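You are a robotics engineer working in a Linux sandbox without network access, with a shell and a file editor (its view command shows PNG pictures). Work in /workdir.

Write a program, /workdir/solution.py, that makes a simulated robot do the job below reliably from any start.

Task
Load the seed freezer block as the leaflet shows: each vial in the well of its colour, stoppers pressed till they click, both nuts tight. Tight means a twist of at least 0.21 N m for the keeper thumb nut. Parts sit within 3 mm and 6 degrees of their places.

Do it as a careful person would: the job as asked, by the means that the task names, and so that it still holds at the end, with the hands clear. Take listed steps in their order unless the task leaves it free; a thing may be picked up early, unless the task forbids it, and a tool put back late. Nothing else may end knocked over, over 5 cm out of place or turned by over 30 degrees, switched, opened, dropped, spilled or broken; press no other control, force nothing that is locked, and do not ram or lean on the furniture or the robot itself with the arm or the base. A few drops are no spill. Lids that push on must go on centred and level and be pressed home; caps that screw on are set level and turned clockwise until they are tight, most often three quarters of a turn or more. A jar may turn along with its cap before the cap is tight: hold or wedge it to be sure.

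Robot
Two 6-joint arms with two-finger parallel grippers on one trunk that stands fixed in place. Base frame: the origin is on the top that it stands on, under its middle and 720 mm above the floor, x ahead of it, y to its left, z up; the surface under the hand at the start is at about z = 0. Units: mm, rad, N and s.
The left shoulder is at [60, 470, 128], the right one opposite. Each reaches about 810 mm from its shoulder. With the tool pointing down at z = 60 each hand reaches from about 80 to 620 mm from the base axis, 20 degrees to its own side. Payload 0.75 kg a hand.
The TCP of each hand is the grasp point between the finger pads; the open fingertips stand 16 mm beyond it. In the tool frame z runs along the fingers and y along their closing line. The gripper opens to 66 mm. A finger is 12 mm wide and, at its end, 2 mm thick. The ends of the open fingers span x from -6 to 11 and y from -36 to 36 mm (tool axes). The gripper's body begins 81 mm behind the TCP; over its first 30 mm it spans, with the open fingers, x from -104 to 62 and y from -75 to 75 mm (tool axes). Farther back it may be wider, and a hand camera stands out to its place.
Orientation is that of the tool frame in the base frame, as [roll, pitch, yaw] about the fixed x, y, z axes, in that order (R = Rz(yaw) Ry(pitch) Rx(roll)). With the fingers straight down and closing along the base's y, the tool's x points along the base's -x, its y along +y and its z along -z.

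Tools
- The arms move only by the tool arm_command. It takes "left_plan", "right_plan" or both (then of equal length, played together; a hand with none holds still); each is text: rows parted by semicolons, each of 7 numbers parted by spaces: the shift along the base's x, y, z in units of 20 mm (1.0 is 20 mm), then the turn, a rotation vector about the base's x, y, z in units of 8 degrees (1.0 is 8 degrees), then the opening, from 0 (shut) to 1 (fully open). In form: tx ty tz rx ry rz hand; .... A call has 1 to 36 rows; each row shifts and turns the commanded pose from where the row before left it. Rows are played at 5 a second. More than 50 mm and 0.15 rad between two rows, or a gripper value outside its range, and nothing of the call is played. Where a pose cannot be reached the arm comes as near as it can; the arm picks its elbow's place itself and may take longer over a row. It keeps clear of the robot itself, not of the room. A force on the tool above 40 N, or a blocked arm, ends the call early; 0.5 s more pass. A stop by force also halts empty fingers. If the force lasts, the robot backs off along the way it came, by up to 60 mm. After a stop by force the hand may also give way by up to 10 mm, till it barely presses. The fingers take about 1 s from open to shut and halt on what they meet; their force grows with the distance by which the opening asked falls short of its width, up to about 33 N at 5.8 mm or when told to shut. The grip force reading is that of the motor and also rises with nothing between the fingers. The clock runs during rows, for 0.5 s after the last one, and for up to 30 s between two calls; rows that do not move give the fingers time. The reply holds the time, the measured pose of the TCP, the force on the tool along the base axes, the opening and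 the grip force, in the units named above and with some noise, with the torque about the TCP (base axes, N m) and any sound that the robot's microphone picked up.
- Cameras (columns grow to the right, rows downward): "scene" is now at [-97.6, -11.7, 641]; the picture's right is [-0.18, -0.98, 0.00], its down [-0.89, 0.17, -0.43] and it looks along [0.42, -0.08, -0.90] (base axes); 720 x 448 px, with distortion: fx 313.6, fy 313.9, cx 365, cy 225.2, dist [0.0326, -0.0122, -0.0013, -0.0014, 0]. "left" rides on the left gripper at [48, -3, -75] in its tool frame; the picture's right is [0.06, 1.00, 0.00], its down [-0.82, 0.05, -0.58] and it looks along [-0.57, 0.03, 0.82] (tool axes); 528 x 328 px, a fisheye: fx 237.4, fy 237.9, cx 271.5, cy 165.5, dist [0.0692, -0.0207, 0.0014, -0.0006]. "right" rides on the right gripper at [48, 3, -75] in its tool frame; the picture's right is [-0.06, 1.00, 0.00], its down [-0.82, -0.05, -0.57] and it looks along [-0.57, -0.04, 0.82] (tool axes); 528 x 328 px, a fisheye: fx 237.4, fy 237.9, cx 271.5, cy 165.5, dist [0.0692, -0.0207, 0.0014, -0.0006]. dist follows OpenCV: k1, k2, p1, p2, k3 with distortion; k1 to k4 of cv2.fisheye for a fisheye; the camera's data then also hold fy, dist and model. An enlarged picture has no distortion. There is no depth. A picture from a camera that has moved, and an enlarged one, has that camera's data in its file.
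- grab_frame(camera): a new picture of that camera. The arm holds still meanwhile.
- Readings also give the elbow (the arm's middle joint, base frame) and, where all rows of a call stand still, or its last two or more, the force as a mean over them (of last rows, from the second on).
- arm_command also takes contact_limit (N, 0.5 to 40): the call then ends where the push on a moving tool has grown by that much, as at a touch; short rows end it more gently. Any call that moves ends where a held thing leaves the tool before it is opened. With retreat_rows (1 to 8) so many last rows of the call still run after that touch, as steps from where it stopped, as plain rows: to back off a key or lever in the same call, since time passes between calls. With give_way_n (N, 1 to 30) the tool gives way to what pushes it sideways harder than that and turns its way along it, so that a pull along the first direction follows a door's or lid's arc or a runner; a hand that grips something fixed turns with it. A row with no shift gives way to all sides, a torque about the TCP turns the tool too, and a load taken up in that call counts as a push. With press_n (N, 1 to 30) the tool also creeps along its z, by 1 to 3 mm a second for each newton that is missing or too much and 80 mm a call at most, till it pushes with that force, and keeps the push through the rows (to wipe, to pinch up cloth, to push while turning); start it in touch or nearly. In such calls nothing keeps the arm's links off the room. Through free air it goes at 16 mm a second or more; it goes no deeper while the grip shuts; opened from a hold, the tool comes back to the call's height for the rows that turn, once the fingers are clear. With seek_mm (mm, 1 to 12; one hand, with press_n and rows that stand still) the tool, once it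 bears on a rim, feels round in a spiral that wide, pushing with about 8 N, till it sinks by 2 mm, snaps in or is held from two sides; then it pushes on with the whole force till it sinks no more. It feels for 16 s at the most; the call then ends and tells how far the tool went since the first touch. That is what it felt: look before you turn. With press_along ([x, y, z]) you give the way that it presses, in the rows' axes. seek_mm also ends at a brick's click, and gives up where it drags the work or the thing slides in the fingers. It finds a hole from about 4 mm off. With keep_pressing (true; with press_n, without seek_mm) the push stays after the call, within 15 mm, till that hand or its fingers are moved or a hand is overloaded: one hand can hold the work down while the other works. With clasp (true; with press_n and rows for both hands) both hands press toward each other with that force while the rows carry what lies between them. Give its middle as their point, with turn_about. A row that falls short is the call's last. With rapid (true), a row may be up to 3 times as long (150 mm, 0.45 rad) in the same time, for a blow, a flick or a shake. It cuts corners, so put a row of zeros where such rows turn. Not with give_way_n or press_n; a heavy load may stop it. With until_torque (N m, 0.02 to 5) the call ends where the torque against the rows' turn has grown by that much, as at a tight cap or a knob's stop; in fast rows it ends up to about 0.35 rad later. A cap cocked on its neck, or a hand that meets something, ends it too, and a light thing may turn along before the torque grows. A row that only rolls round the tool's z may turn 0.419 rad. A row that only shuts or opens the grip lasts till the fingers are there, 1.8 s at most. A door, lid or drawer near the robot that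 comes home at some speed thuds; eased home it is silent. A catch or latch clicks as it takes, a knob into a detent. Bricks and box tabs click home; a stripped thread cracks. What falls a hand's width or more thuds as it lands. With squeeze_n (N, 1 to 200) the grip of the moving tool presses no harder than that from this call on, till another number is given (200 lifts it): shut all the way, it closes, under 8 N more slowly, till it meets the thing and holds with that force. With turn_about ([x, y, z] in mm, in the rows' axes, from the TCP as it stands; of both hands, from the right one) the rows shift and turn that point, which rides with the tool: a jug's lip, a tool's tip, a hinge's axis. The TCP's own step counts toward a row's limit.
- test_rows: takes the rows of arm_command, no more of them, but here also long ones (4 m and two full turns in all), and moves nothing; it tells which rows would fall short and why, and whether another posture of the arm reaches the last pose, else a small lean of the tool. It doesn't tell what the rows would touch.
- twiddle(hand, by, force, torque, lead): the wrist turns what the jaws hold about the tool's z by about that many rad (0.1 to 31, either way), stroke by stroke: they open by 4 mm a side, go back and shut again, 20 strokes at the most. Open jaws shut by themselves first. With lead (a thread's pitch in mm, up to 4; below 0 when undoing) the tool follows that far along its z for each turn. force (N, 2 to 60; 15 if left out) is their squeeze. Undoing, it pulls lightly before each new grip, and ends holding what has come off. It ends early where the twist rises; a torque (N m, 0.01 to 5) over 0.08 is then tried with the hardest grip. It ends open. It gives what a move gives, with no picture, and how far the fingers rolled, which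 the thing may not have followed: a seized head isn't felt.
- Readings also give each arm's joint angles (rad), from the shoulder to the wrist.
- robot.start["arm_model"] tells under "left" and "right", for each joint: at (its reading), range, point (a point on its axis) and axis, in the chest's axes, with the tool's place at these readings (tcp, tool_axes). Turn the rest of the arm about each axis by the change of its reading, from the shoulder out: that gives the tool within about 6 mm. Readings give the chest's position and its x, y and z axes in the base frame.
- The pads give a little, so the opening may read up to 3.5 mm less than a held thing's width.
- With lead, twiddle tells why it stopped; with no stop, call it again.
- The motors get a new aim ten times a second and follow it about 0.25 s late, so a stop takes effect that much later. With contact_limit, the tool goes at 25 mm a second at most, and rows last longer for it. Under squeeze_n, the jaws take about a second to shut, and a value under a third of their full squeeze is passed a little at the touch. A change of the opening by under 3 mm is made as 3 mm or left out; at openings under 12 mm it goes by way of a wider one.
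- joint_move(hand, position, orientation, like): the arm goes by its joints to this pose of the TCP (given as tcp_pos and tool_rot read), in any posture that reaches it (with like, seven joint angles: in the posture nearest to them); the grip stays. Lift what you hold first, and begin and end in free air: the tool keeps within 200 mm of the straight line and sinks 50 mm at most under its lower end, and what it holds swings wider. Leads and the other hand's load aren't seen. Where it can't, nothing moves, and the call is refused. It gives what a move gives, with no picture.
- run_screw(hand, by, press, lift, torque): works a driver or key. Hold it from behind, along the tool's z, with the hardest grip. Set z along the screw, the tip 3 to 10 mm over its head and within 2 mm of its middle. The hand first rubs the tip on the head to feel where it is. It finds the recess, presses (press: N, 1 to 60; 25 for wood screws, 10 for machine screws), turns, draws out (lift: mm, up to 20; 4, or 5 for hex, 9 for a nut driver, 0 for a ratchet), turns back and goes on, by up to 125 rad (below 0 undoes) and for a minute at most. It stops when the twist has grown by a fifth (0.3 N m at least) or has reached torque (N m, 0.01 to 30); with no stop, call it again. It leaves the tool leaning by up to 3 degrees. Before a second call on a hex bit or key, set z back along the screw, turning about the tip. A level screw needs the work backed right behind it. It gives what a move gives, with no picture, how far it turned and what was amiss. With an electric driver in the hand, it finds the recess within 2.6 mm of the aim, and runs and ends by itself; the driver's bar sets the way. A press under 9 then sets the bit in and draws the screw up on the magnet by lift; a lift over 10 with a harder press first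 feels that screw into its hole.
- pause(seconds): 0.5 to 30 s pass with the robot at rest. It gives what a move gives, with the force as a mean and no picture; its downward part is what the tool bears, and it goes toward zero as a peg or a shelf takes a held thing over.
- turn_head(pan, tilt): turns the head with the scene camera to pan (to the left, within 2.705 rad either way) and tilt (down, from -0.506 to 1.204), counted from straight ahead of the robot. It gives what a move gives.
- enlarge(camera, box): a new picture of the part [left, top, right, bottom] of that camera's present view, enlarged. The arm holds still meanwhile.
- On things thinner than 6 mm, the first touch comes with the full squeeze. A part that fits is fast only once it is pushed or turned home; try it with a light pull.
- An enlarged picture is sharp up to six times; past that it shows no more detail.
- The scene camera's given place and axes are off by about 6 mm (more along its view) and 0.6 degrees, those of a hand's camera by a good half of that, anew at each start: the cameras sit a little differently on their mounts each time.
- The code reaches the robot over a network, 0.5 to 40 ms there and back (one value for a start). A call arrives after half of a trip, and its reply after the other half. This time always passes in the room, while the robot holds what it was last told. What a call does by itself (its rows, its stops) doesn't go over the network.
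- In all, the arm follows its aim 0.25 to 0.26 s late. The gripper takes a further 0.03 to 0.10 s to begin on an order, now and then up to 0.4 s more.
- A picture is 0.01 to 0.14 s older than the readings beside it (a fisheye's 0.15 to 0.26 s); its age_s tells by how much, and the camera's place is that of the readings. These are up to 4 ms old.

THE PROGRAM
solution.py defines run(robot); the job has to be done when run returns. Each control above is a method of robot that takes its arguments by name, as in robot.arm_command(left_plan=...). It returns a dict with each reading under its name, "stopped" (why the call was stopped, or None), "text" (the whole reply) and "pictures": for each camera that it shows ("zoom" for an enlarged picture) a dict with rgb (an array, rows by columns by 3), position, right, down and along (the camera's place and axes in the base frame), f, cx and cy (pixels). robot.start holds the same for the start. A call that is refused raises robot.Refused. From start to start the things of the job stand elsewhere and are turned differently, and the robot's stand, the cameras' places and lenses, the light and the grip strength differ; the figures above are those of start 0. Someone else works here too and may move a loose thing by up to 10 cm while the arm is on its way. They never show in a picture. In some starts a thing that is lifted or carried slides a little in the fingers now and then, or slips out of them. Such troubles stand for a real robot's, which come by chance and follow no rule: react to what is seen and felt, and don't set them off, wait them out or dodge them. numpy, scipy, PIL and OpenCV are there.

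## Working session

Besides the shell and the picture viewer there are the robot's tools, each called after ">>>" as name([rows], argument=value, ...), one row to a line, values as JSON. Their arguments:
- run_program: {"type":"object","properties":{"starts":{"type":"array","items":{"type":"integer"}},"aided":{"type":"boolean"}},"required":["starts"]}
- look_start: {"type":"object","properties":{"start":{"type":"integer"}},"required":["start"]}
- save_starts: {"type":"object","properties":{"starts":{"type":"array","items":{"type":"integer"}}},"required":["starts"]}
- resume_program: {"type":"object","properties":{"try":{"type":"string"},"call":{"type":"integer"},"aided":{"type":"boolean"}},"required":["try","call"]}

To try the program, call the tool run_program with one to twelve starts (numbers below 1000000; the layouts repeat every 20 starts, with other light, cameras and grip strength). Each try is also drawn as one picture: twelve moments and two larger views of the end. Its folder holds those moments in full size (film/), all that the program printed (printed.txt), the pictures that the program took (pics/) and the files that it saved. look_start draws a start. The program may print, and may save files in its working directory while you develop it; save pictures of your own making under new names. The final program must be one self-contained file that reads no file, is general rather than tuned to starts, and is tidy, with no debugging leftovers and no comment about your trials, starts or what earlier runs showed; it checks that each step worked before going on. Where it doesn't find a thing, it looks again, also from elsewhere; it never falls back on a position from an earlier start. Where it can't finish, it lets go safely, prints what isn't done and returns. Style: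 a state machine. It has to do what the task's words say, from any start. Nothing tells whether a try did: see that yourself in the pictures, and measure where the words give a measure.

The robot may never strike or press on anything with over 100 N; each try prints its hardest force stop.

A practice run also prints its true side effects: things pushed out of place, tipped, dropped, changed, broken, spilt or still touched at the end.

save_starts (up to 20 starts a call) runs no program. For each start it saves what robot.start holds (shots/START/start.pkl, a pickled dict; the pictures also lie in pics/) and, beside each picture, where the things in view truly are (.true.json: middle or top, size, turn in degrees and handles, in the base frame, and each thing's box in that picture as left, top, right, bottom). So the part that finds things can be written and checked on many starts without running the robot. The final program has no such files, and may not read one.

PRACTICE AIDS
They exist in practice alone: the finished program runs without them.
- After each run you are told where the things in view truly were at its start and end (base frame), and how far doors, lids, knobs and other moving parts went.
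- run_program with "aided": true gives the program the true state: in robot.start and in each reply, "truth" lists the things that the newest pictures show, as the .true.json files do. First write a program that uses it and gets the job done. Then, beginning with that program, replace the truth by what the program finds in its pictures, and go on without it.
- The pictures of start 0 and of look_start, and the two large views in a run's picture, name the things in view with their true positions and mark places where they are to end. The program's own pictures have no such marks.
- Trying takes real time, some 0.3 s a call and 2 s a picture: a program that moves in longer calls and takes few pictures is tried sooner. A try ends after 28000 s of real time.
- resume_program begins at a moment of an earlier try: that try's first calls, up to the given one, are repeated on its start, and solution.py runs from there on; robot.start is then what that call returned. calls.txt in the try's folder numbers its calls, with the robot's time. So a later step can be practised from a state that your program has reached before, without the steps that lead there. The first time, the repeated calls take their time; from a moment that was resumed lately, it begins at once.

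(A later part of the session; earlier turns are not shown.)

```bash
cd /workdir && cat src/00_head.py src/80_job.py
```

```text
"""Loads the seed freezer block in the order of its leaflet.

The scene camera finds the things. Each arm calibrates itself on the coloured
rings of the block, and its hand camera then guides every grasp and every fit.
A state machine (class Job) moves one part at a time and checks it in place.

Units are mm, rad, N and s. A pose is a 4 x 4 matrix in the base frame.
"""
from contextlib import contextmanager, suppress
from copy import copy
from dataclasses import dataclass
from functools import partial
from itertools import islice

import cv2
import numpy as np
from scipy import ndimage
from scipy.spatial.transform import Rotation

# ---------------------------------------------------------------- the parts

BLOCK_HALF = np.array([127.0, 58.0])
BLOCK_TOP = 30.0
WELL_FLOOR = 10.0
RING_RADIUS = 19.5
# In the order of the leaflet; the white well takes the cartridge.
WELLS = {"purple": (-69, 24), "orange": (-23, 24), "pink": (23, 24), "white": (69, 24),
         "red": (-69, -24), "blue": (-23, -24), "yellow": (23, -24), "green": (69, -24)}
COLOURS = [colour for colour in WELLS if colour != "white"]
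STUDS = ((-112.0, 0.0), (112.0, 0.0))
STUD_SHOULDER = 84.5
STUD_TOP = 99.5
VIAL_HEIGHT = 62.0
LABEL_SPAN = (19.4, 55.4)
PLATE_HALF = np.array([127.0, 39.0])
PLATE_THICKNESS = 5.0
HANDLE_HALF = np.array([35.0, 7.0])
RACK_HALF = np.array([87.0, 50.0])
RACK_TOP = 20.0
RACK_FLOOR = 6.0
LEAFLET_HALF = np.array([212.0, 155.0])
LEAFLET_LEAN = 0.28

# Round parts as stacks of cylinders: (radius, lower end, upper end).
SHAPES = {"vial": ((12.0, 0.0, VIAL_HEIGHT),),
          "cartridge": ((12.0, 0.0, 72.5),),
          "stopper": ((8.8, 0.0, 8.9), (12.7, 8.9, 19.0)),
          "nut": ((8.0, 0.0, 5.0), (14.0, 5.0, 15.0))}
HEIGHTS = {"plate": 23.0, **{kind: shape[-1][2] for kind, shape in SHAPES.items()}}


@dataclass(frozen=True, eq=False)
class Step:
    """A part and its seat on the block."""
    kind: str
    colour: str
    place: tuple        # in the block's axes
    height: float       # of the part's underside when it has been set in
    entry: float        # the height at which it begins to go in
    words: str

    @property
    def name(self):
        return f"{self.colour} {self.kind}" if self.colour else self.kind

    @property
    def seat(self):
        return pose((*self.place, self.height))

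    @property
    def home(self):
        """The part's pose in the end; a nut has then run down its stud."""
        return pose((*self.place, NUT_SEATED if self.kind == "nut" else self.height))


NUT_SEATED = STUD_SHOULDER + PLATE_THICKNESS
STEPS = ([Step("vial", colour, well, WELL_FLOOR, BLOCK_TOP, f"the {colour} vial") if colour in COLOURS
          else Step("cartridge", None, well, WELL_FLOOR, BLOCK_TOP, "the cartridge") for colour, well in WELLS.items()]
         + [Step("stopper", None, WELLS[colour], 64.5, WELL_FLOOR + VIAL_HEIGHT, f"the {colour} vial's stopper")
            for colour in COLOURS]
         + [Step("plate", None, (0, 0), STUD_SHOULDER, STUD_TOP, "the keeper plate")]
         + [Step("nut", None, stud, 94.7, STUD_TOP, f"the {which} nut") for which, stud in zip(("first", "second"), STUDS)])

# Colours as the logarithms of red and of blue against green, in a light that gives the table this colour.
TABLE_COLOUR = np.array([76.0, 100.0, 90.0])
GREY = np.array([0.03, -0.06])
TINTS = {"purple": (0.34, 0.46), "orange": (0.61, -0.9), "pink": (0.47, 0.06), "red": (1.06, -0.18),
         "blue": (-0.35, 0.38), "yellow": (0.21, -1.3), "green": (-0.37, -0.65)}
WOOD = (0.24, -0.5)

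UP = np.array([0.0, 0.0, 1.0])


class Trouble(Exception):
    """A step went wrong in a way that a fresh look and a new attempt may mend."""


# ---------------------------------------------------------------- geometry

def turn(vector):
    """Rotation matrices from rotation vectors."""
    return Rotation.from_rotvec(vector).as_matrix()


def turn_vector(matrix):
    return Rotation.from_matrix(matrix).as_rotvec()


def about(axis, angle):
    """Rotation matrices about the x (0), y (1) or z (2) axis, for any array of angles."""
    angle = np.asarray(angle, float)
    i, j = (axis + 1) % 3, (axis + 2) % 3
    matrix = np.zeros(angle.shape + (3, 3))
    matrix[..., axis, axis] = 1
    matrix[..., i, i] = matrix[..., j, j] = np.cos(angle)
    matrix[..., j, i] = np.sin(angle)
    matrix[..., i, j] = -np.sin(angle)
    return matrix


def pose(position=(0, 0, 0), rotation=np.eye(3)):
    position, rotation = np.asarray(position, float), np.asarray(rotation, float)
    matrix = np.zeros(np.broadcast_shapes(position.shape[:-1], rotation.shape[:-2]) + (4, 4))
    matrix[..., :3, :3] = rotation
    matrix[..., :3, 3] = position
    matrix[..., 3, 3] = 1
    return matrix


def flat_pose(x, y, yaw=0.0, z=0.0):
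    return pose((x, y, z), about(2, yaw))


def small_pose(six):
    """The pose of a shift followed by a rotation vector."""
    return pose(six[..., :3], turn(six[..., 3:]))


def pose_vector(matrix):
    return np.concatenate([matrix[..., :3, 3], turn_vector(matrix[..., :3, :3])], -1)


def inverse(matrix):
    return np.linalg.inv(matrix)


def carry(matrix, points):
    """Points of a body in the frame that its pose is given in."""
    return np.asarray(points, float) @ np.swapaxes(matrix[..., :3, :3], -1, -2) + (
        matrix[..., None, :3, 3] if matrix.ndim > 2 else matrix[:3, 3])


def shifted(matrix, shift):
    return pose(matrix[..., :3, 3] + shift, matrix[..., :3, :3])


def unit(vectors):
    return vectors / (np.linalg.norm(vectors, axis=-1, keepdims=True) + 1e-12)


def wrap(angle):
    return (angle + np.pi) % (2 * np.pi) - np.pi


def yaw_of(matrix):
    return np.arctan2(matrix[1, 0], matrix[0, 0])


def lean_of(matrix):
    """The angle between a body's axis and the vertical."""
    return np.arccos(np.clip(matrix[2, 2], -1, 1))


def levelled(where):
    return flat_pose(where[0, 3], where[1, 3], yaw_of(where), where[2, 3])


def apart(one, other):
    """How far two poses are apart, seen from above."""
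    return np.linalg.norm((one - other)[:2, 3])


def tool_rotation(yaw, tilt):
    """Fingers down, then tilted about their closing line to point along the heading yaw."""
    return about(2, yaw) @ about(1, np.pi - np.asarray(tilt, float))


def line(start, end, step=10.0):
    """Poses along the straight way from one pose (left out) to another."""
    shift = end[:3, 3] - start[:3, 3]
    spin = turn_vector(end[:3, :3] @ start[:3, :3].T)
    count = max(1, int(np.ceil(max(np.linalg.norm(shift), 200 * np.linalg.norm(spin)) / step)))
    share = np.arange(1, count + 1)[:, None] / count
    return pose(start[:3, 3] + share * shift, turn(share * spin) @ start[:3, :3])




# ---------------------------------------------------------------- the job

# Where to try next, around the aim, when a part doesn't go in.
PECKS = np.array([(0, 0), (0, 0), (1, 0), (-1, 0), (0, 1), (0, -1), (1.4, 1.4), (-1.4, -1.4), (-1.4, 1.4), (1.4, -1.4)])
PRESS_FORCES = (6, 10, 14, 18, 21, 24)
NUT_PITCH = 1.0
ENOUGH_TWIST = 0.31     # N m as the wrist's motor reads it: what is asked, the joint's friction and a margin
AMPLE_TWIST = 0.38
MOST_TROUBLES = 10      # in one step


class Job:
    """The state machine. Each state is a method that returns the name of the next."""

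    def __init__(self, robot):
        self.robot = robot
        self.hands = [Hand(robot, side) for side in ("left", "right")]
        self.world = World(self.hands)
        for hand in self.hands:
            hand.world = self.world
        self.calibration = Calibration(self.hands)
        self.random = np.random.default_rng(0)
        self.picture = None     # the first survey
        self.calibrated = False
        self.steps = list(STEPS)
        self.plan = None
        self.goal = None        # the tool pose that is being made for
        self.begin_step()

    def begin_step(self):
        self.troubles = 0
        self.at_seat = False    # whether the part may have been left on its seat
        self.presses = 0
        self.turned = 0.0
        self.firm = False       # whether the stopper has clicked, or the nut is tight
        self.world.bad_poses = []

    def run(self):
        state = "get_ready"
        while state:
            try:
                state = getattr(self, state)()
            except (Trouble, self.robot.Refused) as trouble:
                self.troubles += 1
                print(f"While fitting {self.step.words}: {trouble}")
                state = "recover" if self.troubles < MOST_TROUBLES else "give_up"

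    @property
    def step(self):
        return self.steps[0]

    @property
    def hand(self):
        return self.plan.hand

    @property
    def seat(self):
        return self.world.block @ self.step.seat

    def park(self, but=None):
        for hand in self.hands:
            if hand is not but:
                hand.park()

    # getting to know the table

    def scene_view(self, picture):
        return View(picture, camera_pose(picture) @ small_pose(self.calibration.scene_error))

    def find_rings(self, view):
        where = Scan(view, self.world).block()
        fit = where is not None and locate(view, rings_outline, where, 8, [10, 10, 10, 0.03, 0.03, 0.05])
        return fit if fit and fit.share > 0.4 else None

    def map_table(self, view):
        scan = Scan(view, self.world)
        self.world.table = scan.table()
        found = {"rack": scan.rack(), "leaflet": scan.leaflet()}
        self.world.places.update({name: where for name, where in found.items() if where is not None})
        self.world.loose = []
        self.world.update(scan)

    def get_ready(self):
        self.park()
        for pan in (0.0, 0.4, -0.4):
            self.picture = survey_picture(self.robot, pan)
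            view = self.scene_view(self.picture)
            fit = self.find_rings(view)
            if fit:
                self.calibration.new_block_place(fit.pose)
                self.calibration.add("scene", camera_pose(self.picture), view, fit)
                self.calibration.solve()
                self.world.places["block"] = self.calibration.block
                self.map_table(self.scene_view(self.picture))
                return "calibrate"
        raise Trouble("the block isn't to be seen")

    def calibrate(self):
        for hand in self.hands:
            sightings = self.calibration.sightings[hand]
            for tool in calibration_poses(hand, self.world, 8, self.random) if len(sightings) < 6 else ():
                hand.travel(tool)
                view, fit = hand.sight_block(rings_outline, 40 if len(sightings) < 3 else 15, [10, 10, 10, 0.07, 0.07, 0.07])
                if fit.share > 0.7 and fit.count > 120:
                    self.calibration.add(hand, hand.motors(), view, fit)
                    self.calibration.solve()
                    self.world.places["block"] = self.calibration.block
            hand.park()
            if len(sightings) < 6:
                raise Trouble(f"the {hand.side} hand's camera hasn't seen the block well enough")
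        self.map_table(self.scene_view(self.picture))
        self.calibrated = True
        return "choose"

    def survey(self, pan):
        """Looks at the whole table again."""
        self.park()
        view = self.scene_view(survey_picture(self.robot, pan))
        fit = self.find_rings(view)
        if fit and (apart(fit.pose, self.world.block) > 4 or abs(yaw_of(inverse(fit.pose) @ self.world.block)) > 0.03):
            self.world.places["block"] = flat_pose(*fit.pose[:2, 3], yaw_of(fit.pose))
        self.world.update(Scan(view, self.world))

    def search(self):
        """Looks for a missing part with the scene camera, also turned aside, and then with the hands' cameras."""
        for pan in (0.0, 0.4, -0.4):
            self.survey(pan)
            if self.candidates():
                return "choose"
        for hand in self.hands:
            for reach, heading in lattice([230, 400, 520], [-0.2, 0.3, 0.75, 1.15]):
                heading *= -np.sign(hand.kin.shoulder[1])
                place = hand.kin.shoulder * [1, 1, 0] + about(2, heading) @ [reach, 0, 0]
                tool = pose(place + 170 * UP, tool_rotation(heading, reach / 1500))
                if clearance(hand, tool, FULL_OPENING, self.world.solids()) > 10:
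                    hand.travel(tool)
                    hand.scan(place, 150)
                    if self.candidates():
                        return "choose"
            hand.park()
        self.troubles += MOST_TROUBLES / 2
        raise Trouble(f"no {self.step.name} is to be seen")

    # taking a part

    def candidates(self):
        return self.world.nearest(self.step.name, self.seat[:3, 3])

    def choose(self):
        if not self.candidates():
            return "search"
        plans = (plan_step(self.hands, part, self.seat, self.world) for part in self.candidates()[:2])
        plan = plan_clearing(self.hands, self.steps, self.world) or min(plans, key=lambda plan: plan.cost)
        if plan.cost > TOO_COSTLY:
            raise Trouble(f"neither hand can move the {self.step.name}")
        self.plan = plan
        self.park(but=self.hand)
        return "sight_studs" if self.step.kind == "plate" and plan.spot is None else "approach"

    def hover_over_seat(self, rise):
        hand = self.hand
        tool = hand.cheapest(*ways_to_put(hand, self.plan.part, self.seat, self.plan.grip, self.world))
        hand.lift()
        hand.travel(raised(hand, tool, max(CARRY_HEIGHT - self.step.height, rise)))
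        hand.go_above(tool, rise)

    def sight_studs(self):
        """The plate will hide the block, so the hand looks at that first, from where it will hold the plate."""
        self.hover_over_seat(30)
        self.hand.find_block()
        return "approach"

    def approach(self):
        hand, part = self.hand, self.plan.part
        self.goal, expected = hand.cheapest(*ways_to_take(hand, part, self.plan.grip, self.world)), part.pose
        hand.lift()
        hand.opening = FULL_OPENING
        hand.travel(raised(hand, self.goal, CARRY_HEIGHT - part.pose[2, 3] / 2))
        hand.scan(part.middle, 160 if part.kind == "plate" else 110)
        if part not in self.world.loose or apart(part.pose, expected) > 10:
            self.troubles += 0.5
            return "choose" if self.troubles < MOST_TROUBLES else "give_up"
        goal = hand.cheapest(*ways_to_take(hand, part, self.plan.grip, self.world))
        if np.linalg.norm(pose_vector(inverse(goal) @ self.goal)[3:]) > 0.2:
            hand.travel(raised(hand, goal, CARRY_HEIGHT - part.pose[2, 3] / 2))
        self.goal = goal
        return "grasp"

    def follow_part(self, reach):
        """Looks at the part to be gripped and aims anew. Returns how far it was off."""
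        part = self.plan.part
        where = self.hand.find(part, reach)
        if where is None:
            self.world.loose = [other for other in self.world.loose if other is not part]
            self.goal = None
            raise Trouble(f"the {part.name} isn't where it was")
        off, self.goal, part.pose = apart(where, part.pose), where @ inverse(levelled(part.pose)) @ self.goal, where
        return off

    def close_in(self):
        """From just above the part, brings the fingers round it by sight and shuts them."""
        hand, part = self.hand, self.plan.part
        if not any(self.follow_part(12) < 3 for _ in range(4)):
            raise Trouble(f"the {part.name} is moving")
        hand.go_above(self.goal, 2)
        for _ in range(3):
            hand.settle(self.goal, 1.0, 1.2)
            if self.follow_part(5) < 1.2:
                break
        if np.linalg.norm((hand.tool() - self.goal)[:3, 3]) > 5:
            raise Trouble(f"the fingers don't get round the {part.name}")
        hand.shut_on(part)

    def grasp(self):
        hand, part = self.hand, self.plan.part
        hand.opening = GRIPS[part.kind].opening
        hand.go_above(self.goal, clear_of(part.kind))
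        self.close_in()
        self.world.loose.remove(part)
        self.goal = None
        hand.lift()
        hand.sight_load()
        return "carry"

    # putting it in its place

    def carry(self):
        spot = self.plan.spot
        self.goal = self.hand.bring_over(self.seat if spot is None else spot)
        return "insert" if spot is None else "set_down"

    def set_down(self):
        self.hand.set_down(self.plan.spot)
        return "choose"

    def gone_in(self):
        """Whether the held part is below its entry; of the plate, both ends."""
        ends = [(*stud, 0) for stud in STUDS] if self.step.kind == "plate" else [(0, 0, 0)]
        return carry(inverse(self.hand.block) @ self.hand.load(), ends)[:, 2].max() < self.step.entry - 2.7

    def insert(self):
        hand, step = self.hand, self.step
        depth = step.entry - step.height
        hand.sounds, self.at_seat, self.turned = "", True, 0.0
        for peck in PECKS * (1 if step.kind in ("nut", "plate") else 1.8):
            hand.go_above(hand.aim_at(self.seat), depth + (24 if step.kind == "nut" else 13))
            if step.kind != "plate":
                hand.find_block()
            hand.sight_load()
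            seat = hand.block @ step.seat @ flat_pose(*peck)
            hand.settle(hand.aim_at(shifted(seat, (depth + 3.5) * UP)), 0.55, 1.5, hand.held[:3, 3])
            for deep, force in ((min(depth, 7), 0.5), (min(depth + 1.5, 9), 2.5)):
                hand.go(line(hand.tool(), hand.aim_at(shifted(seat, (depth - deep) * UP)), 2.5), push=-force * UP)
                if self.gone_in():
                    hand.bear_down(hand.block @ step.seat)
                    return self.fastening() if hand.holds_well() else "release"
        raise Trouble(f"the {step.name} doesn't go in")

    def fastening(self):
        return {"stopper": "press", "nut": "turn_nut"}.get(self.step.kind, "release")

    def press(self):
        hand, aim = self.hand, self.hand.tool()
        for force in PRESS_FORCES:
            if "snap" in hand.sounds or hand.press(shifted(aim, (hand.tool() - aim)[2, 3] * UP), force):
                break
        hand.follow([hand.tool()], push=0 * UP)
        self.presses += 1
        self.firm = "snap" in hand.sounds
        return "release"

    def stroke(self, angles):
        """Poses that turn the held nut clockwise by some angles, as far as the arm can follow."""
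        hand = self.hand
        nut = pose(hand.load()[:3, 3])
        screw = pose(np.outer(angles, -UP) * NUT_PITCH / (2 * np.pi), about(2, -angles))
        tools = nut @ screw @ inverse(nut) @ hand.tool()
        room = clearance(hand, shifted(tools, 5 * UP), GRIPS["nut"].width, self.world.solids())
        return tools[:np.cumprod((strain(hand, tools) < 6) & (room > 0)).sum()]

    def turn_nut(self):
        hand, tools = self.hand, self.stroke(-CLOCKWISE[1:])
        stopped = len(tools) and hand.follow(tools, push=-UP, until_torque=0.15)
        self.turned += 0.5 + len(tools) * -CLOCKWISE[1]
        if stopped and hand.load()[2, 3] < NUT_SEATED + 2:
            return "tighten"
        if self.turned > 70:
            self.turned = 40
            self.troubles += 2
            raise Trouble("the nut doesn't run down")
        return "regrip"

    def tighten(self):
        """Turns on slowly till the twist is ample. A weak grip may slip sooner, but must have borne enough."""
        hand, twists = self.hand, [0.0]
        for tool in self.stroke(np.arange(1, 20) * 0.04):
            hand.follow([tool], push=0 * UP)
            twists.append(hand.motor_torques()[5] / -tool[2, 2])
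            if min(twists[-2:]) > AMPLE_TWIST:
                break
        self.firm = np.minimum(twists[1:], twists[:-1]).max(initial=0) > ENOUGH_TWIST
        return "release" if self.firm else "regrip"

    def regrip(self):
        """Takes a new hold of a stopper or a nut that is on its seat."""
        hand, part = self.hand, self.plan.part
        if hand.part:
            hand.let_go()
            hand.go_above(hand.tool(), clear_of(part.kind))
        if part.kind == "nut":
            self.plan.hand, self.goal = plan_stroke(self.hands, part, self.world)
        else:
            self.goal = hand.cheapest(*ways_to_take(hand, part, self.plan.grip, self.world))
        self.park(but=self.hand)
        self.hand.opening = GRIPS[part.kind].opening
        self.hand.travel(raised(self.hand, self.goal, clear_of(part.kind)))
        self.close_in()
        return self.fastening()

    def release(self):
        self.hand.let_go()
        self.hand.go_above(self.hand.tool(), clear_of(self.step.kind))
        return "check"

    def check(self):
        """Looks at the seat: the part is home, or needs more work there, or has to be taken again."""
        step, part = self.step, self.plan.part
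        home = part.pose = self.world.block @ step.home
        part.pose = self.hand.find(part, 5, np.arange(0, step.entry - home[2, 3] + 1, 5))
        if part.pose is None:
            self.at_seat, part.pose = False, home
            raise Trouble(f"the {part.name} isn't on its seat")
        if apart(part.pose, home) > 3 or part.pose[2, 3] > step.height + 3.5:
            self.at_seat = False
            self.world.loose.append(part)
            raise Trouble(f"the {part.name} sits badly")
        if step.kind in ("stopper", "nut") and not self.firm:
            if self.presses >= 3:
                self.presses = 0
                self.troubles += MOST_TROUBLES / 2
                raise Trouble("the stopper doesn't click")
            return "regrip"
        self.world.seated.append(Part(step.kind, step.home, step.colour))
        self.steps.pop(0)
        self.begin_step()
        return "choose" if self.steps else "finish"

    # troubles and ends

    def recover(self):
        """Gets clear, and takes up the step again from what is then seen."""
        if self.goal is not None:
            self.world.bad_poses.append(self.goal)
        self.goal = None
        for hand in self.hands:
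            fastened = self.turned or self.firm
            if hand.opening == 0 and (fastened or not hand.part or not hand.grips(hand.part.kind)):
                hand.let_go()
            hand.lift()
        if not self.calibrated:
            return "get_ready"
        if self.plan and self.hand.part:
            self.at_seat = False
            self.survey(0.0)
            if self.troubles < 2 and self.hand.part.kind != "plate":
                return "carry"
            self.hand.put_aside()
        elif self.at_seat:
            self.hover_over_seat(clear_of(self.step.kind) + 12)
            return "check"
        else:
            self.survey(0.0)
        return "choose"

    def give_up(self):
        for hand in self.hands:
            with suppress(Trouble, self.robot.Refused):
                if hand.part and hand.grips(hand.part.kind) and not (self.turned or self.firm):
                    hand.put_aside()
            with suppress(Trouble, self.robot.Refused):
                hand.let_go()
                hand.park()
        print("Not done:", ", ".join(step.words for step in self.steps))

    def finish(self):
        with suppress(Trouble, self.robot.Refused):
            self.park()
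        print("The block is loaded.")


def run(robot):
    Job(robot).run()
```

```bash
cd /workdir && cat src/70_hand.py
```

```text
# ---------------------------------------------------------------- the hands

def between_pads(where):
    """The pose (tool axes) that flat pads give to a part near it; the part's y is their closing line."""
    across, up = np.array([0.0, 1.0, 0.0]), unit(where[:3, 2] * [1, 0, 1])
    return pose(where[:3, 3] * [1, 0, 1], np.column_stack([np.cross(across, up), across, up]))


class Hand(Arm):
    """An arm that finds its way among the things, and sees and holds parts."""

    def __init__(self, robot, side):
        super().__init__(robot, side)
        self.world = None
        self.part = None        # what it holds
        self.held = None        # the pose of that in the tool's axes
        self.block = None       # the block's pose as this hand saw it last

    def load(self):
        return self.tool() @ self.held

    def aim_at(self, target):
        """The tool pose that has the held part at a pose, turned about its axis as it is now."""
        yaw = yaw_of(inverse(target) @ self.load())
        if self.part.kind == "plate":
            yaw = np.pi * np.round(yaw / np.pi)
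        return target @ flat_pose(0, 0, yaw) @ inverse(self.held)

    def cheapest(self, tools, costs):
        """Of some poses, the best for the hand as it stands."""
        if costs.min() > TOO_COSTLY:
            raise Trouble(f"the {self.side} hand has no room")
        return tools[np.argmin(costs + 0.1 * np.abs(self.kin.joints(tools)[:, 5] - self.motors()[5]))]

    # motion

    def go(self, tools, **options):
        stopped = self.follow(tools, **options)
        if stopped:
            raise Trouble(f"the {self.side} arm was stopped: {stopped}")
        if np.linalg.norm((self.tool() - tools[-1])[:3, 3]) > 25:
            raise Trouble(f"the {self.side} arm has fallen short")

    def travel(self, goal):
        load = carry(self.held, part_points(self.part.kind)) if self.part else np.zeros((0, 3))
        tools = route(self, goal, self.opening, self.world.solids(), load)
        if tools is None:
            raise Trouble(f"the {self.side} arm finds no free way")
        self.go(tools)

    def go_above(self, tool, rise):
        """Goes up or down over a pose, slowly where it is near."""
        ends = np.sqrt(np.maximum([self.tool()[2, 3] - tool[2, 3], rise], 0) + 4)
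        rises = np.linspace(*ends, int(abs(ends[1] - ends[0]) / 1.1) + 2)[1:] ** 2 - 4
        self.go(raised(self, tool, rises))

    def lift(self):
        tool = self.tool()
        lowest = carry(self.load(), part_points(self.part.kind))[:, 2].min() if self.part else tool[2, 3] - 20
        if lowest < CARRY_HEIGHT - 8:
            self.go_above(tool, CARRY_HEIGHT - lowest)

    def park(self):
        rest = pose(self.kin.shoulder + [230, 0, 100], tool_rotation(0, 0))
        if apart(self.tool(), rest) > 20:
            self.lift()
            self.travel(rest)

    # holding

    def grips(self, kind):
        """Whether the fingers are shut on something of a part's width."""
        return self.opening == 0 and abs(self.read("grip_width") - GRIPS[kind].width) < 3

    def holds_well(self):
        x, _, z = carry(self.held, GRIPS[self.part.kind].height * UP)
        return abs(x - 2.5) < 5 and z < 13.5

    def shut_on(self, part):
        self.open_to(0, 2)
        if not self.grips(part.kind):
            raise Trouble(f"the fingers have missed the {part.name}")
        self.part, self.held = part, between_pads(inverse(self.tool()) @ part.pose)

    def let_go(self):
        if self.part:
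            self.part.pose = levelled(self.load())
        self.open_to(GRIPS[self.part.kind].opening if self.part else max(self.opening, 40), 2)
        self.part = self.held = None

    def bring_over(self, target):
        """Carries the held part to above a pose. Returns the tool's pose at that."""
        self.lift()
        goal = self.cheapest(*ways_to_put(self, self.part, target, inverse(self.held), self.world))
        self.travel(raised(self, goal, CARRY_HEIGHT - target[2, 3]))
        self.sight_load()
        return goal

    def bear_down(self, target):
        """Lowers the held part till it rests at a pose."""
        for force in (1.5, 3.5, 6):
            self.go(line(self.tool(), self.aim_at(shifted(target, -UP)), 3), push=-force * UP)
            if self.load()[2, 3] < target[2, 3] + 1:
                break

    def set_down(self, spot):
        part = self.part
        self.go_above(self.aim_at(spot), 8)
        self.bear_down(shifted(spot, -1.5 * UP))
        self.let_go()
        part.pose[2, 3] = 0
        self.world.loose.append(part)
        self.lift()

    def put_aside(self):
        """Sets the held part down on the nearest free spot."""
        here, part = self.load()[:3, 3], self.part
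        spots = free_spots(part, self.world, lambda places: np.linalg.norm(places - here, axis=1))
        for spot in islice(spots, 60):
            if ways_to_put(self, part, spot, inverse(self.held), self.world)[1].min() < 6:
                self.bring_over(spot)
                return self.set_down(spot)
        raise Trouble(f"there is no free spot for the {part.name}")

    # sight

    def scan(self, place, reach):
        """Looks for loose parts around a place."""
        view = self.look(place * [1, 1, 0] + box_hull((reach, reach), 0, 70))
        self.world.update(Scan(view, self.world, place, reach))

    def find(self, part, reach, rises=(0,)):
        """Where exactly a part stands that is expected at its pose, or so much higher; None if it isn't there."""
        points = carry(part.pose, part_points(part.kind))
        view = self.look(np.vstack([points + shift for shift in box_hull((reach + 6, reach + 6), -3, 6 + max(rises))]),
                         self.world.solids(without=[part]))
        spread = [reach, reach, 1.5, 0.005, 0.005, 0.04 if part.kind == "plate" else 0.001]
        fit = best_fit(view, OUTLINES[part.name], part.pose, reach, spread, variants=pose(np.outer(rises, UP)))
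        return levelled(fit.pose) if fit.share > 0.6 and fit.count > 30 else None

    def sight_load(self):
        """Measures how the part lies between the fingers, in which it may have slid and turned."""
        kind, where = self.part.kind, self.tool() @ between_pads(self.held)
        if not self.grips(kind):
            raise Trouble(f"the {self.part.name} has slipped out of the fingers")
        points = carry(where, part_points(kind))
        view = self.look(np.vstack([points + shift for shift in box_hull((12, 12), -12, 12)]), self.world.solids())
        pivot, plane = pose(GRIPS[kind].height * UP), self.tool()[:3, [0, 2]].T
        spread = [3, 0.8, 3, 0.015, 0.05, 0.015 if kind == "plate" else 0.001]
        for reach, turns in ((5, (0, -0.06, 0.06)), (12, (0, -0.1, 0.1, -0.2, 0.2, -0.3, 0.3))):
            variants = pivot @ pose(rotation=about(1, turns)) @ inverse(pivot)
            fit = best_fit(view, OUTLINES[self.part.name], where, reach, spread, plane, variants)
            if fit.share > 0.5:
                self.held = inverse(self.tool()) @ fit.pose
                return
        raise Trouble(f"the {self.part.name} isn't seen in the hand")

    def sight_block(self, outline, reach, spread):
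        block = self.world.block
        solids = self.world.solids(without=["block"]) + (solids_of(self.part.kind, self.load()) if self.part else [])
        view = self.look(carry(block, box_hull(BLOCK_HALF + reach, BLOCK_TOP, BLOCK_TOP + 20)), solids)
        return view, best_fit(view, outline, block, reach, spread)

    def find_block(self):
        """Measures the block's pose from where the hand is."""
        for reach in (4, 25):
            _, fit = self.sight_block(block_outline, reach, [reach, reach, 2, 0.004, 0.004, 0.004 * reach])
            if fit.share > 0.55 and fit.count > 40:
                self.block = fit.pose
                self.world.places["block"] = flat_pose(*fit.pose[:2, 3], yaw_of(fit.pose))
                return
        raise Trouble("the block isn't where it was")
```

```bash
cd /workdir && cat src/10_kin.py src/20_view.py src/25_head.py src/30_edges.py
```

```text
# ---------------------------------------------------------------- kinematics

class Kinematics:
    """An arm with the joints waist, shoulder, elbow, forearm roll, wrist pitch and wrist roll.

    The shoulder's angle counts from the vertical, and the elbow's from the stretched arm.
    """

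    LOWEST = np.array([-2.2, -1.55, 0.45, -1.4, 0.3, -2.85])
    HIGHEST = np.array([2.2, 1.36, 2.8, 1.4, 2.12, 2.85])

    def __init__(self, model, chest):
        points = np.array(model["point"], float)
        self.shoulder = points[1] + [0, 0, chest[2]]
        self.upper = np.linalg.norm(points[3] - points[1])
        self.fore = np.linalg.norm(points[5] - points[3])
        self.hand = np.linalg.norm(np.array(model["tcp"]) - points[5])

    def links(self, q):
        """The places of the elbow and the wrist, and the pose of the tool."""
        a, b, c, d, e, f = np.moveaxis(np.asarray(q, float), -1, 0)
        waist = about(2, a)
        forearm = waist @ about(1, b + c)
        elbow = self.shoulder + self.upper * (waist @ about(1, b))[..., 2]
        wrist = elbow + self.fore * forearm[..., 2]
        tool = forearm @ about(2, d) @ about(1, e) @ about(2, f)
        return elbow, wrist, pose(wrist + self.hand * tool[..., 2], tool)

    def tool(self, q):
        return self.links(q)[2]

    def joints(self, tool):
        """Joint angles for tool poses; a pose too far away gives a stretched elbow."""
        rotation = tool[..., :3, :3]
        x, y, z = np.moveaxis(tool[..., :3, 3] - self.hand * rotation[..., 2] - self.shoulder, -1, 0)
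        a, out = np.arctan2(y, x), np.hypot(x, y)
        bend = (out ** 2 + z ** 2 - self.upper ** 2 - self.fore ** 2) / (2 * self.upper * self.fore)
        c = np.arccos(np.clip(bend, -1, 1))
        b = np.arctan2(out, z) - np.arctan2(self.fore * np.sin(c), self.upper + self.fore * np.cos(c))
        rest = np.swapaxes(about(2, a) @ about(1, b + c), -1, -2) @ rotation
        return np.stack([a, b, c, np.arctan2(rest[..., 1, 2], rest[..., 0, 2]),
                         np.arccos(np.clip(rest[..., 2, 2], -1, 1)),
                         np.arctan2(rest[..., 2, 1], -rest[..., 2, 0])], -1)

    def slack(self, q):
        """How far the joints are from the ends of their working range."""
        return np.minimum(q - self.LOWEST, self.HIGHEST - q).min(-1)

    def axes(self, q):
        """The direction of each joint's axis and a point on it."""
        q = np.asarray(q, float)
        elbow, wrist, tool = self.links(q)
        waist = about(2, q[..., 0])
        forearm = waist @ about(1, q[..., 1] + q[..., 2])
        shoulder = np.broadcast_to(self.shoulder, wrist.shape)
        directions = [waist[..., 2], waist[..., 1], waist[..., 1], forearm[..., 2],
                      (forearm @ about(2, q[..., 3]))[..., 1], tool[..., :3, 2]]
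        return np.stack(directions, -2), np.stack([shoulder, shoulder, elbow, wrist, wrist, wrist], -2)

    def torques(self, q, point, force):
        """The joint torques (N m) of a force at a point of the tool."""
        directions, points = self.axes(q)
        return (np.cross(point[..., None, :] - points, force) * directions).sum(-1) / 1000

    def weight_torques(self, q):
        elbow, wrist, tool = self.links(q)
        hand = tool[..., :3, 3] + tool[..., :3, :3] @ np.array([-15.0, 0.0, -110.0])
        return (self.torques(q, hand, -9 * UP)
                + self.torques(q, (elbow + wrist) / 2, -9 * UP) * [0, 1, 1, 0, 0, 0]
                + self.torques(q, (elbow + self.shoulder) / 2, -8 * UP) * [0, 1, 0, 0, 0, 0])


# ---------------------------------------------------------------- pictures

def camera_pose(picture):
    axes = np.column_stack([picture["right"], picture["down"], picture["along"]])
    u, _, v = np.linalg.svd(axes)
    return pose(picture["position"], u @ v)


def lens_pixels(picture, local):
    """Where points, given in a camera's axes, lie in its whole (not enlarged) picture."""
    x, y, z = np.moveaxis(np.asarray(local, float), -1, 0)
    k, side = picture["dist"], np.hypot(x, y) + 1e-9
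    if picture["model"] == "fisheye":
        angle = np.arctan2(side, z)
        scale = angle * (1 + k[0] * angle ** 2 + k[1] * angle ** 4) / side
    else:
        slope = np.minimum(side / np.maximum(z, 1e-3), 1.6)
        scale = slope * (1 + k[0] * slope ** 2 + k[1] * slope ** 4) / side
    return np.stack([picture["cx"] + picture["f"] * scale * x, picture["cy"] + picture["fy"] * scale * y], -1)


def box_around(picture, local, margin=4):
    """The part of a camera's picture that holds some points, for an enlargement."""
    pixels = lens_pixels(picture, local)
    size = np.array(picture["rgb"].shape[1::-1])
    low = np.clip(pixels.min(0) - margin, 0, size - 60)
    high = np.clip(pixels.max(0) + margin, low + 60, size)
    return [int(v) for v in (*low, *high)]


def sample(image, pixels):
    shape = pixels.shape[:-1]
    if not pixels.size:
        return np.zeros(shape + image.shape[2:], image.dtype)
    grid = pixels.reshape(-1, shape[-1], 2).astype(np.float32)
    values = cv2.remap(image, grid[..., 0], grid[..., 1], cv2.INTER_LINEAR, borderMode=cv2.BORDER_REPLICATE)
    return values.reshape(shape + image.shape[2:])


def chroma(rgb):
    """Colour without brightness: the logarithms of red and of blue against green."""
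    logs = np.log(np.asarray(rgb, np.float32) + 8)
    return np.stack([logs[..., 0] - logs[..., 1], logs[..., 2] - logs[..., 1]], -1)


class View:
    """An enlarged picture, which has no distortion, and the pose of its camera."""

    def __init__(self, picture, camera):
        self.rgb = cv2.GaussianBlur(picture["rgb"].astype(np.float32), (0, 0), 0.8)
        self.f, self.centre = picture["f"], np.array([picture["cx"], picture["cy"]]) - 0.5
        self.size = np.array(self.rgb.shape[1::-1])
        self.camera = camera
        self.covered = np.zeros(self.rgb.shape[:2], np.uint8)

    @property
    def eye(self):
        return self.camera[:3, 3]

    def local(self, points):
        return (np.asarray(points, float) - self.eye) @ self.camera[:3, :3]

    def pixels(self, points):
        local = self.local(points)
        return self.centre + self.f * local[..., :2] / np.maximum(local[..., 2:], 1.0)

    def inside(self, pixels, margin=3):
        return ((pixels > margin) & (pixels < self.size - 1 - margin)).all(-1)

    def colours(self, points):
        return sample(self.rgb, self.pixels(points))

    def outline(self, hulls, grow=0):
        """A mask of convex bodies, each given by points of its hull."""
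        mask = np.zeros_like(self.covered)
        for hull in hulls:
            if (self.local(hull)[:, 2] > 3).all():
                pixels = np.clip(self.pixels(hull), -20000, 20000)
                cv2.fillConvexPoly(mask, cv2.convexHull(pixels.round().astype(np.int32)), 1)
        return cv2.dilate(mask, np.ones((2 * grow + 1,) * 2, np.uint8)) if grow else mask

    def look_up(self, image, points, outside):
        """The values of an image of the picture's size at some points."""
        pixels = self.pixels(points)
        column, row = np.moveaxis(np.clip(pixels.round(), 0, self.size - 1).astype(np.int32), -1, 0)
        return np.where(self.inside(pixels), image[row, column], outside)

    def shows(self, points):
        return self.look_up(self.covered, points, 1) == 0


class HandView(View):
    """A view from between the fingers, past some solids."""

    RAY = np.cumsum(np.linspace(2.5, 8, 26))[:, None, None]

    def __init__(self, picture, camera, tool, width, solids):
        super().__init__(picture, camera)
        self.tool, self.width, self.solids = tool, width, [solid for solid in solids if not solid.clear]
        self.covered = self.outline([carry(tool, hull) for hull in finger_hulls(width)], 3)

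    def shows(self, points):
        between = np.abs(carry(inverse(self.tool), points)[:, 1]) < self.width / 2 + 2.5
        free = distance_to(self.solids, points + self.RAY * unit(self.eye - points), 2).min(0) > 1
        return free & np.where(between, self.inside(self.pixels(points)), super().shows(points))


def mosaic(whole, tiles):
    """One picture from enlarged parts of a whole one, each brought to the exposure of the whole."""
    f = min(tile["f"] for tile in tiles)
    low = f * np.min([-np.array([tile["cx"], tile["cy"]]) / tile["f"] for tile in tiles], 0)
    high = f * np.max([(np.array(tile["rgb"].shape[1::-1]) - [tile["cx"], tile["cy"]]) / tile["f"] for tile in tiles], 0)
    width, height = (high - low).astype(int)
    rgb = np.zeros((height, width, 3), np.float32)
    for tile in tiles:
        centre, scale = np.array([tile["cx"], tile["cy"]]), f / tile["f"]
        rows, columns = np.mgrid[:tile["rgb"].shape[0]:6, :tile["rgb"].shape[1]:6]
        rays = np.stack([columns - centre[0], rows - centre[1], np.full(rows.shape, tile["f"])], -1)
        ratios = (sample(whole["rgb"], lens_pixels(whole, rays)) + 1.0) / (tile["rgb"][rows, columns] + 1.0)
        placing = np.column_stack([scale * np.eye(2), scale * (0.5 - centre) - low - 0.5])
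        cv2.warpAffine((tile["rgb"] * np.median(ratios, (0, 1))).astype(np.float32), placing, (width, height), rgb,
                       borderMode=cv2.BORDER_TRANSPARENT)
    return dict(tiles[0], rgb=rgb, f=f, cx=-low[0], cy=-low[1])


def survey_picture(robot, pan):
    """A sharp picture of the table from the scene camera."""
    robot.turn_head(pan=pan, tilt=1.0)
    whole = robot.grab_frame(camera="scene")["pictures"]["scene"]
    boxes = [[left, top, left + 200, top + 125] for top in (60, 178, 296) for left in (75, 265, 455)]
    return mosaic(whole, [robot.enlarge(camera="scene", box=box)["pictures"]["zoom"] for box in boxes])


# ---------------------------------------------------------------- fitting outlines to pictures
#
# An outline is an array of edge points, one a row: place (3), direction along the edge (3)
# and the colour step to expect across it (3, all zero where any step will do). The step is
# counted from the right of the edge's direction to its left, as the camera sees it.

def edges(points, tangents, step=(0, 0, 0)):
    points = np.asarray(points, float)
    return np.hstack([points, np.broadcast_to(tangents, points.shape), np.broadcast_to(step, points.shape)])


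def circle_points(radius, z, count=48, centre=(0, 0)):
    angles = np.linspace(0, 2 * np.pi, count, endpoint=False)
    return np.column_stack([centre[0] + radius * np.cos(angles), centre[1] + radius * np.sin(angles),
                            np.full(count, float(z))])


def circle_edges(radius, z, count=48, centre=(0, 0), step=(0, 0, 0)):
    """A level circle; the step leads from its outside to its inside."""
    return edges(circle_points(radius, z, count, centre), np.cross(UP, circle_points(1, 0, count)), step)


def straight_edges(start, end, count, step=(0, 0, 0)):
    start, end = np.asarray(start, float), np.asarray(end, float)
    return edges(start + np.linspace(0.06, 0.94, count)[:, None] * (end - start), unit(end - start), step)


def near_arc(radius, z, eye, step=(0, 0, 0), count=64):
    """The part of a cylinder's girth that faces the eye."""
    arc = circle_edges(radius, z, count, step=step)
    return arc[arc[:, :2] @ eye[:2] > radius * (radius + 0.12 * np.linalg.norm(eye[:2]))]


def far_arc(radius, z, eye, count):
    arc = circle_edges(radius, z, count)
    return arc[arc[:, :2] @ eye[:2] < radius ** 2]


def flanks(radius, low, high, eye, count, step=(0, 0, 0)):
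    """The two sides of a cylinder as the eye sees them; the step leads into the cylinder."""
    spread = np.arccos(min(1.0, radius / (np.linalg.norm(eye[:2]) + 1e-9)))
    bearing = np.arctan2(eye[1], eye[0])
    right, left = (radius * np.array([np.cos(bearing + s), np.sin(bearing + s)]) for s in (spread, -spread))
    return np.vstack([straight_edges([*right, low], [*right, high], count, step),
                      straight_edges([*left, high], [*left, low], count, step)])


def colour_step(name):
    """The direction in which the colour changes from something grey to a printed colour."""
    if name not in TINTS:
        return np.zeros(3)
    colour = np.exp([TINTS[name][0], 0, TINTS[name][1]])
    return unit(colour - colour.mean())


def rings_outline(eye):
    return np.vstack([circle_edges(RING_RADIUS, BLOCK_TOP, 48, centre, colour_step(name)) for name, centre in WELLS.items()])


def block_outline(eye):
    parts = [rings_outline(eye), box_outline(BLOCK_HALF, 0, BLOCK_TOP, eye, 4.0)]
    for stud in STUDS:
        centre = np.r_[stud, 0]
        thread = np.vstack([circle_edges(2.4, STUD_TOP, 12), flanks(3, NUT_SEATED + 1, STUD_TOP - 1, eye - centre, 6)])
        parts.append(thread + np.r_[centre, np.zeros(6)])
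    return np.vstack(parts)


def vial_outline(colour, eye):
    (low, high), step = LABEL_SPAN, colour_step(colour)
    sides = int(2 + 24 * np.linalg.norm(unit(eye - 36 * UP)[:2]))
    return np.vstack([near_arc(12.1, low, eye, step), near_arc(12.1, high, eye, -step),
                      flanks(12.1, low, high, eye, sides, step), far_arc(12.1, high, eye, count=32),
                      far_arc(12, VIAL_HEIGHT, eye, count=48)])


def cartridge_outline(eye):
    top = HEIGHTS["cartridge"]
    return np.vstack([near_arc(12, 0.5, eye), circle_edges(12, top - 1, 48), flanks(12, 2, top - 2, eye, 28)])


def stopper_outline(eye):
    (plug, _, _), (radius, low, high) = SHAPES["stopper"]
    bevel, tip = circle_edges(radius, high - 1, 64), near_arc(plug, 2, eye)
    bevel = bevel[(unit(eye - bevel[:, :3]) * (bevel[:, :3] * [1, 1, 0] / radius + UP)).sum(1) > 0.12]
    past_cap = tip[:, :3] + (low - 2) / (eye[2] - 2) * (eye - tip[:, :3])
    return np.vstack([circle_edges(radius - 1, high, 64), bevel, near_arc(radius, low, eye, count=96),
                      tip[np.linalg.norm(past_cap[:, :2], axis=1) > radius + 0.5], flanks(radius, low, high - 1, eye, 5)])


def nut_outline(eye):
    radius, low, high = SHAPES["nut"][1]
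    return np.vstack([circle_edges(radius - 0.2, high, 72), near_arc(radius, low, eye, count=72),
                      circle_edges(3.5, high, 28, step=-unit(np.ones(3))), flanks(radius, low, high, eye, 5)])


def box_corners(half, z):
    return np.array([[half[0], half[1], z], [-half[0], half[1], z], [-half[0], -half[1], z], [half[0], -half[1], z]])


def box_hull(half, low, high):
    return np.vstack([box_corners(half, low), box_corners(half, high)])


def box_outline(half, low, high, eye, spacing, step=(0, 0, 0)):
    """The silhouette's level edges of a box seen from above; the step leads into the box."""
    top, parts = box_corners(half, high), []
    for start, end in zip(top, np.roll(top, -1, 0)):
        faces_eye = np.cross(end - start, UP) @ (eye - start) > 0
        drop = (high - low) * faces_eye * UP
        parts.append(straight_edges(start - drop, end - drop, int(np.linalg.norm(end - start) / spacing) + 2, step))
    return np.vstack(parts)


def plate_outline(eye):
    darker = -unit(np.ones(3))
    handle = box_outline(HANDLE_HALF, PLATE_THICKNESS, HEIGHTS["plate"], eye, 2.0, darker)
    holes = [circle_edges(3.75, PLATE_THICKNESS, 16, centre) for centre in STUDS]
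    return np.vstack([box_outline(PLATE_HALF, PLATE_THICKNESS, PLATE_THICKNESS, eye, 4.0), handle, *holes])


def rack_outline(eye):
    return box_outline(RACK_HALF, 0, RACK_TOP, eye, 4.0, unit(np.array([1, 0.4, 0])))


def leaflet_outline(eye):
    left, right = np.outer((1, -1), (0, LEAFLET_HALF[0], 0))
    slope, paper = about(1, LEAFLET_LEAN) @ (60 * UP), unit(np.array([1, 0.7, 0.7]))
    return np.vstack([straight_edges(left, right, 80, paper), straight_edges(right, right + slope, 16, paper),
                      straight_edges(left + slope, left, 16, paper)])


OUTLINES = {"rings": rings_outline, "block": block_outline, "rack": rack_outline, "leaflet": leaflet_outline, "plate": plate_outline,
            "cartridge": cartridge_outline, "stopper": stopper_outline, "nut": nut_outline,
            **{f"{colour} vial": partial(vial_outline, colour) for colour in COLOURS}}


@dataclass
class Fit:
    """The pose of a body as a picture shows it."""
    pose: np.ndarray
    information: np.ndarray     # of a small pose in the body's axes, from the picture alone
    share: float                # of the edge points in sight, those that were found
    count: int


def outline_in_view(view, outline, where):
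    """An outline's points at a pose: the rows, their pixels and the normals (to the left) there."""
    rows = outline(carry(inverse(where), view.eye))
    pixels = view.pixels(carry(where, rows[:, :3]))
    along = unit(view.pixels(carry(where, rows[:, :3] + 0.1 * rows[:, 3:6])) - pixels)
    return rows, pixels, np.column_stack([along[:, 1], -along[:, 0]])


def step_strength(before, after, expected):
    """How strongly the colour changes, against the brightness, and in the expected way if given."""
    change = (after - before) / (0.5 * (before + after).mean(-1, keepdims=True) + 25)
    signed = (change * expected).sum(-1)
    return np.where(np.abs(expected).sum(-1) > 0, 1.3 * signed, np.linalg.norm(change, axis=-1))


def search_outline(view, outline, where, shifts, blur):
    """The best of some shifts (base axes) of a body, by the edges under its outline."""
    rows, pixels, normals = outline_in_view(view, outline, where)
    keep = slice(None, None, max(1, len(rows) // 120))
    rows, normals, points = rows[keep], normals[keep], carry(where, rows[keep, :3])
    pixels = view.pixels(points + shifts[:, None])
    image = cv2.GaussianBlur(view.rgb, (0, 0), max(0.5, 0.6 * blur))
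    gap = max(1.5, blur) * normals
    strength = step_strength(sample(image, pixels - gap), sample(image, pixels + gap), rows[:, 6:])
    shown = view.shows(points) & view.inside(pixels)
    scores = (np.clip(strength, -0.05, 0.3) * shown).sum(1) / (shown.sum(1) + 0.15 * len(rows))
    return shifted(where, shifts[scores.argmax()])


def find_edges(view, pixels, normals, expected, reach):
    """For each edge point, how far along its normal the picture has an edge, and how clear it is."""
    offsets = np.arange(-np.ceil(reach) - 2, np.ceil(reach) + 2.1, 0.5)
    spots = pixels[:, None] + offsets[:, None] * normals[:, None]
    along = 1.2 * normals[:, None, ::-1] * [1, -1]
    profile = sum(sample(view.rgb, spots + k * along) for k in (-1, 0, 1)) / 3
    level = profile.mean(-1, keepdims=True).mean(1, keepdims=True) + 25
    change = (profile[:, 4:] - profile[:, :-4]) / level
    strength = np.where(np.abs(expected).sum(-1)[:, None] > 0, 1.3 * (change * expected[:, None]).sum(-1),
                        np.linalg.norm(change, axis=-1))
    offsets = offsets[2:-2]
    peak = (strength[:, 1:-1] >= strength[:, :-2]) & (strength[:, 1:-1] > strength[:, 2:])
    merit = np.sqrt(np.maximum(strength[:, 1:-1], 0)) * peak * np.exp(-0.5 * (offsets[1:-1] / reach) ** 2)
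    best, every = merit.argmax(1) + 1, np.arange(len(pixels))
    left, top, right = (strength[every, best + k] for k in (-1, 0, 1))
    finer = np.clip(0.5 * (left - right) / np.minimum(left - 2 * top + right, -1e-6), -0.5, 0.5)
    return offsets[best] + 0.5 * finer, top * peak[every, best - 1]


def fit_outline(view, outline, where, spread, reach, faintest=0.035):
    """Refines a body's pose. The spread is its uncertainty beforehand (shift and turn, body axes)."""
    prior, first = np.diag(1 / np.asarray(spread, float) ** 2), where
    fit = Fit(where, np.zeros((6, 6)), 0.0, 0)
    for span in np.maximum(reach * np.array([1, 0.7, 0.45, 0.3, 0.2, 0, 0]), 1.5):
        rows, pixels, normals = outline_in_view(view, outline, where)
        shown = view.shows(carry(where, rows[:, :3]))
        if shown.sum() < 12:
            return Fit(where, np.zeros((6, 6)), 0.0, 0)
        rows, pixels, normals = rows[shown], pixels[shown], normals[shown]
        offsets, strength = find_edges(view, pixels, normals, rows[:, 6:], span)
        nudges = small_pose(np.diag([0.1, 0.1, 0.1, 1e-3, 1e-3, 1e-3]))
        moved = view.pixels(carry(where @ nudges, rows[:, :3])) - pixels
        slopes = (moved * normals).sum(-1).T / [0.1, 0.1, 0.1, 1e-3, 1e-3, 1e-3]
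        noise = max(0.5, 0.3 * span)
        away, change = pose_vector(inverse(first) @ where), np.zeros(6)
        for _ in range(5):
            misses = offsets - slopes @ change
            weights = (strength > faintest) / (1 + (misses / noise) ** 2) / (2.5 * noise) ** 2
            information = slopes.T @ (weights[:, None] * slopes)
            change = np.linalg.solve(information + prior, slopes.T @ (weights * offsets) - prior @ away)
        where = where @ small_pose(change)
        scale = view.f / np.linalg.norm(where[:3, 3] - view.eye)
        found = (strength > faintest) & (np.abs(misses) < max(1.0, 0.35 * scale))
        fit = Fit(where, information, found.mean(), int(found.sum()))
    return fit


def shift_grid(reach, step, axes):
    """A round grid of shifts in the plane of two directions."""
    ticks = np.arange(-np.floor(reach / step), np.floor(reach / step) + 1) * step
    grid = np.stack(np.meshgrid(ticks, ticks), -1).reshape(-1, 2)
    return grid[np.linalg.norm(grid, axis=1) <= reach] @ np.asarray(axes, float)


def locate(view, outline, where, reach, spread, axes=np.eye(3)[:2]):
    """Finds a body up to reach from where it is expected, and fits it there."""
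    scale = view.f / np.linalg.norm(where[:3, 3] - view.eye)
    step = max(0.7, reach / 14)
    where = search_outline(view, outline, where, shift_grid(reach, step, axes), 0.8 * step * scale)
    return fit_outline(view, outline, where, spread, max(3.0, 1.6 * step * scale))


def best_fit(view, outline, where, reach, spread, axes=np.eye(3)[:2], variants=(pose(),)):
    """Fits a body where it is expected, unless a search around there, or around variants of that pose, does better."""
    fits = [fit_outline(view, outline, where, spread, 6)]
    fits += [locate(view, outline, where @ variant, reach, spread, axes) for variant in variants]
    best = np.argmax([fit.count * (1.0 if number else 1.08) for number, fit in enumerate(fits)])
    return fit_outline(view, outline, fits[best].pose, spread, 4)
```

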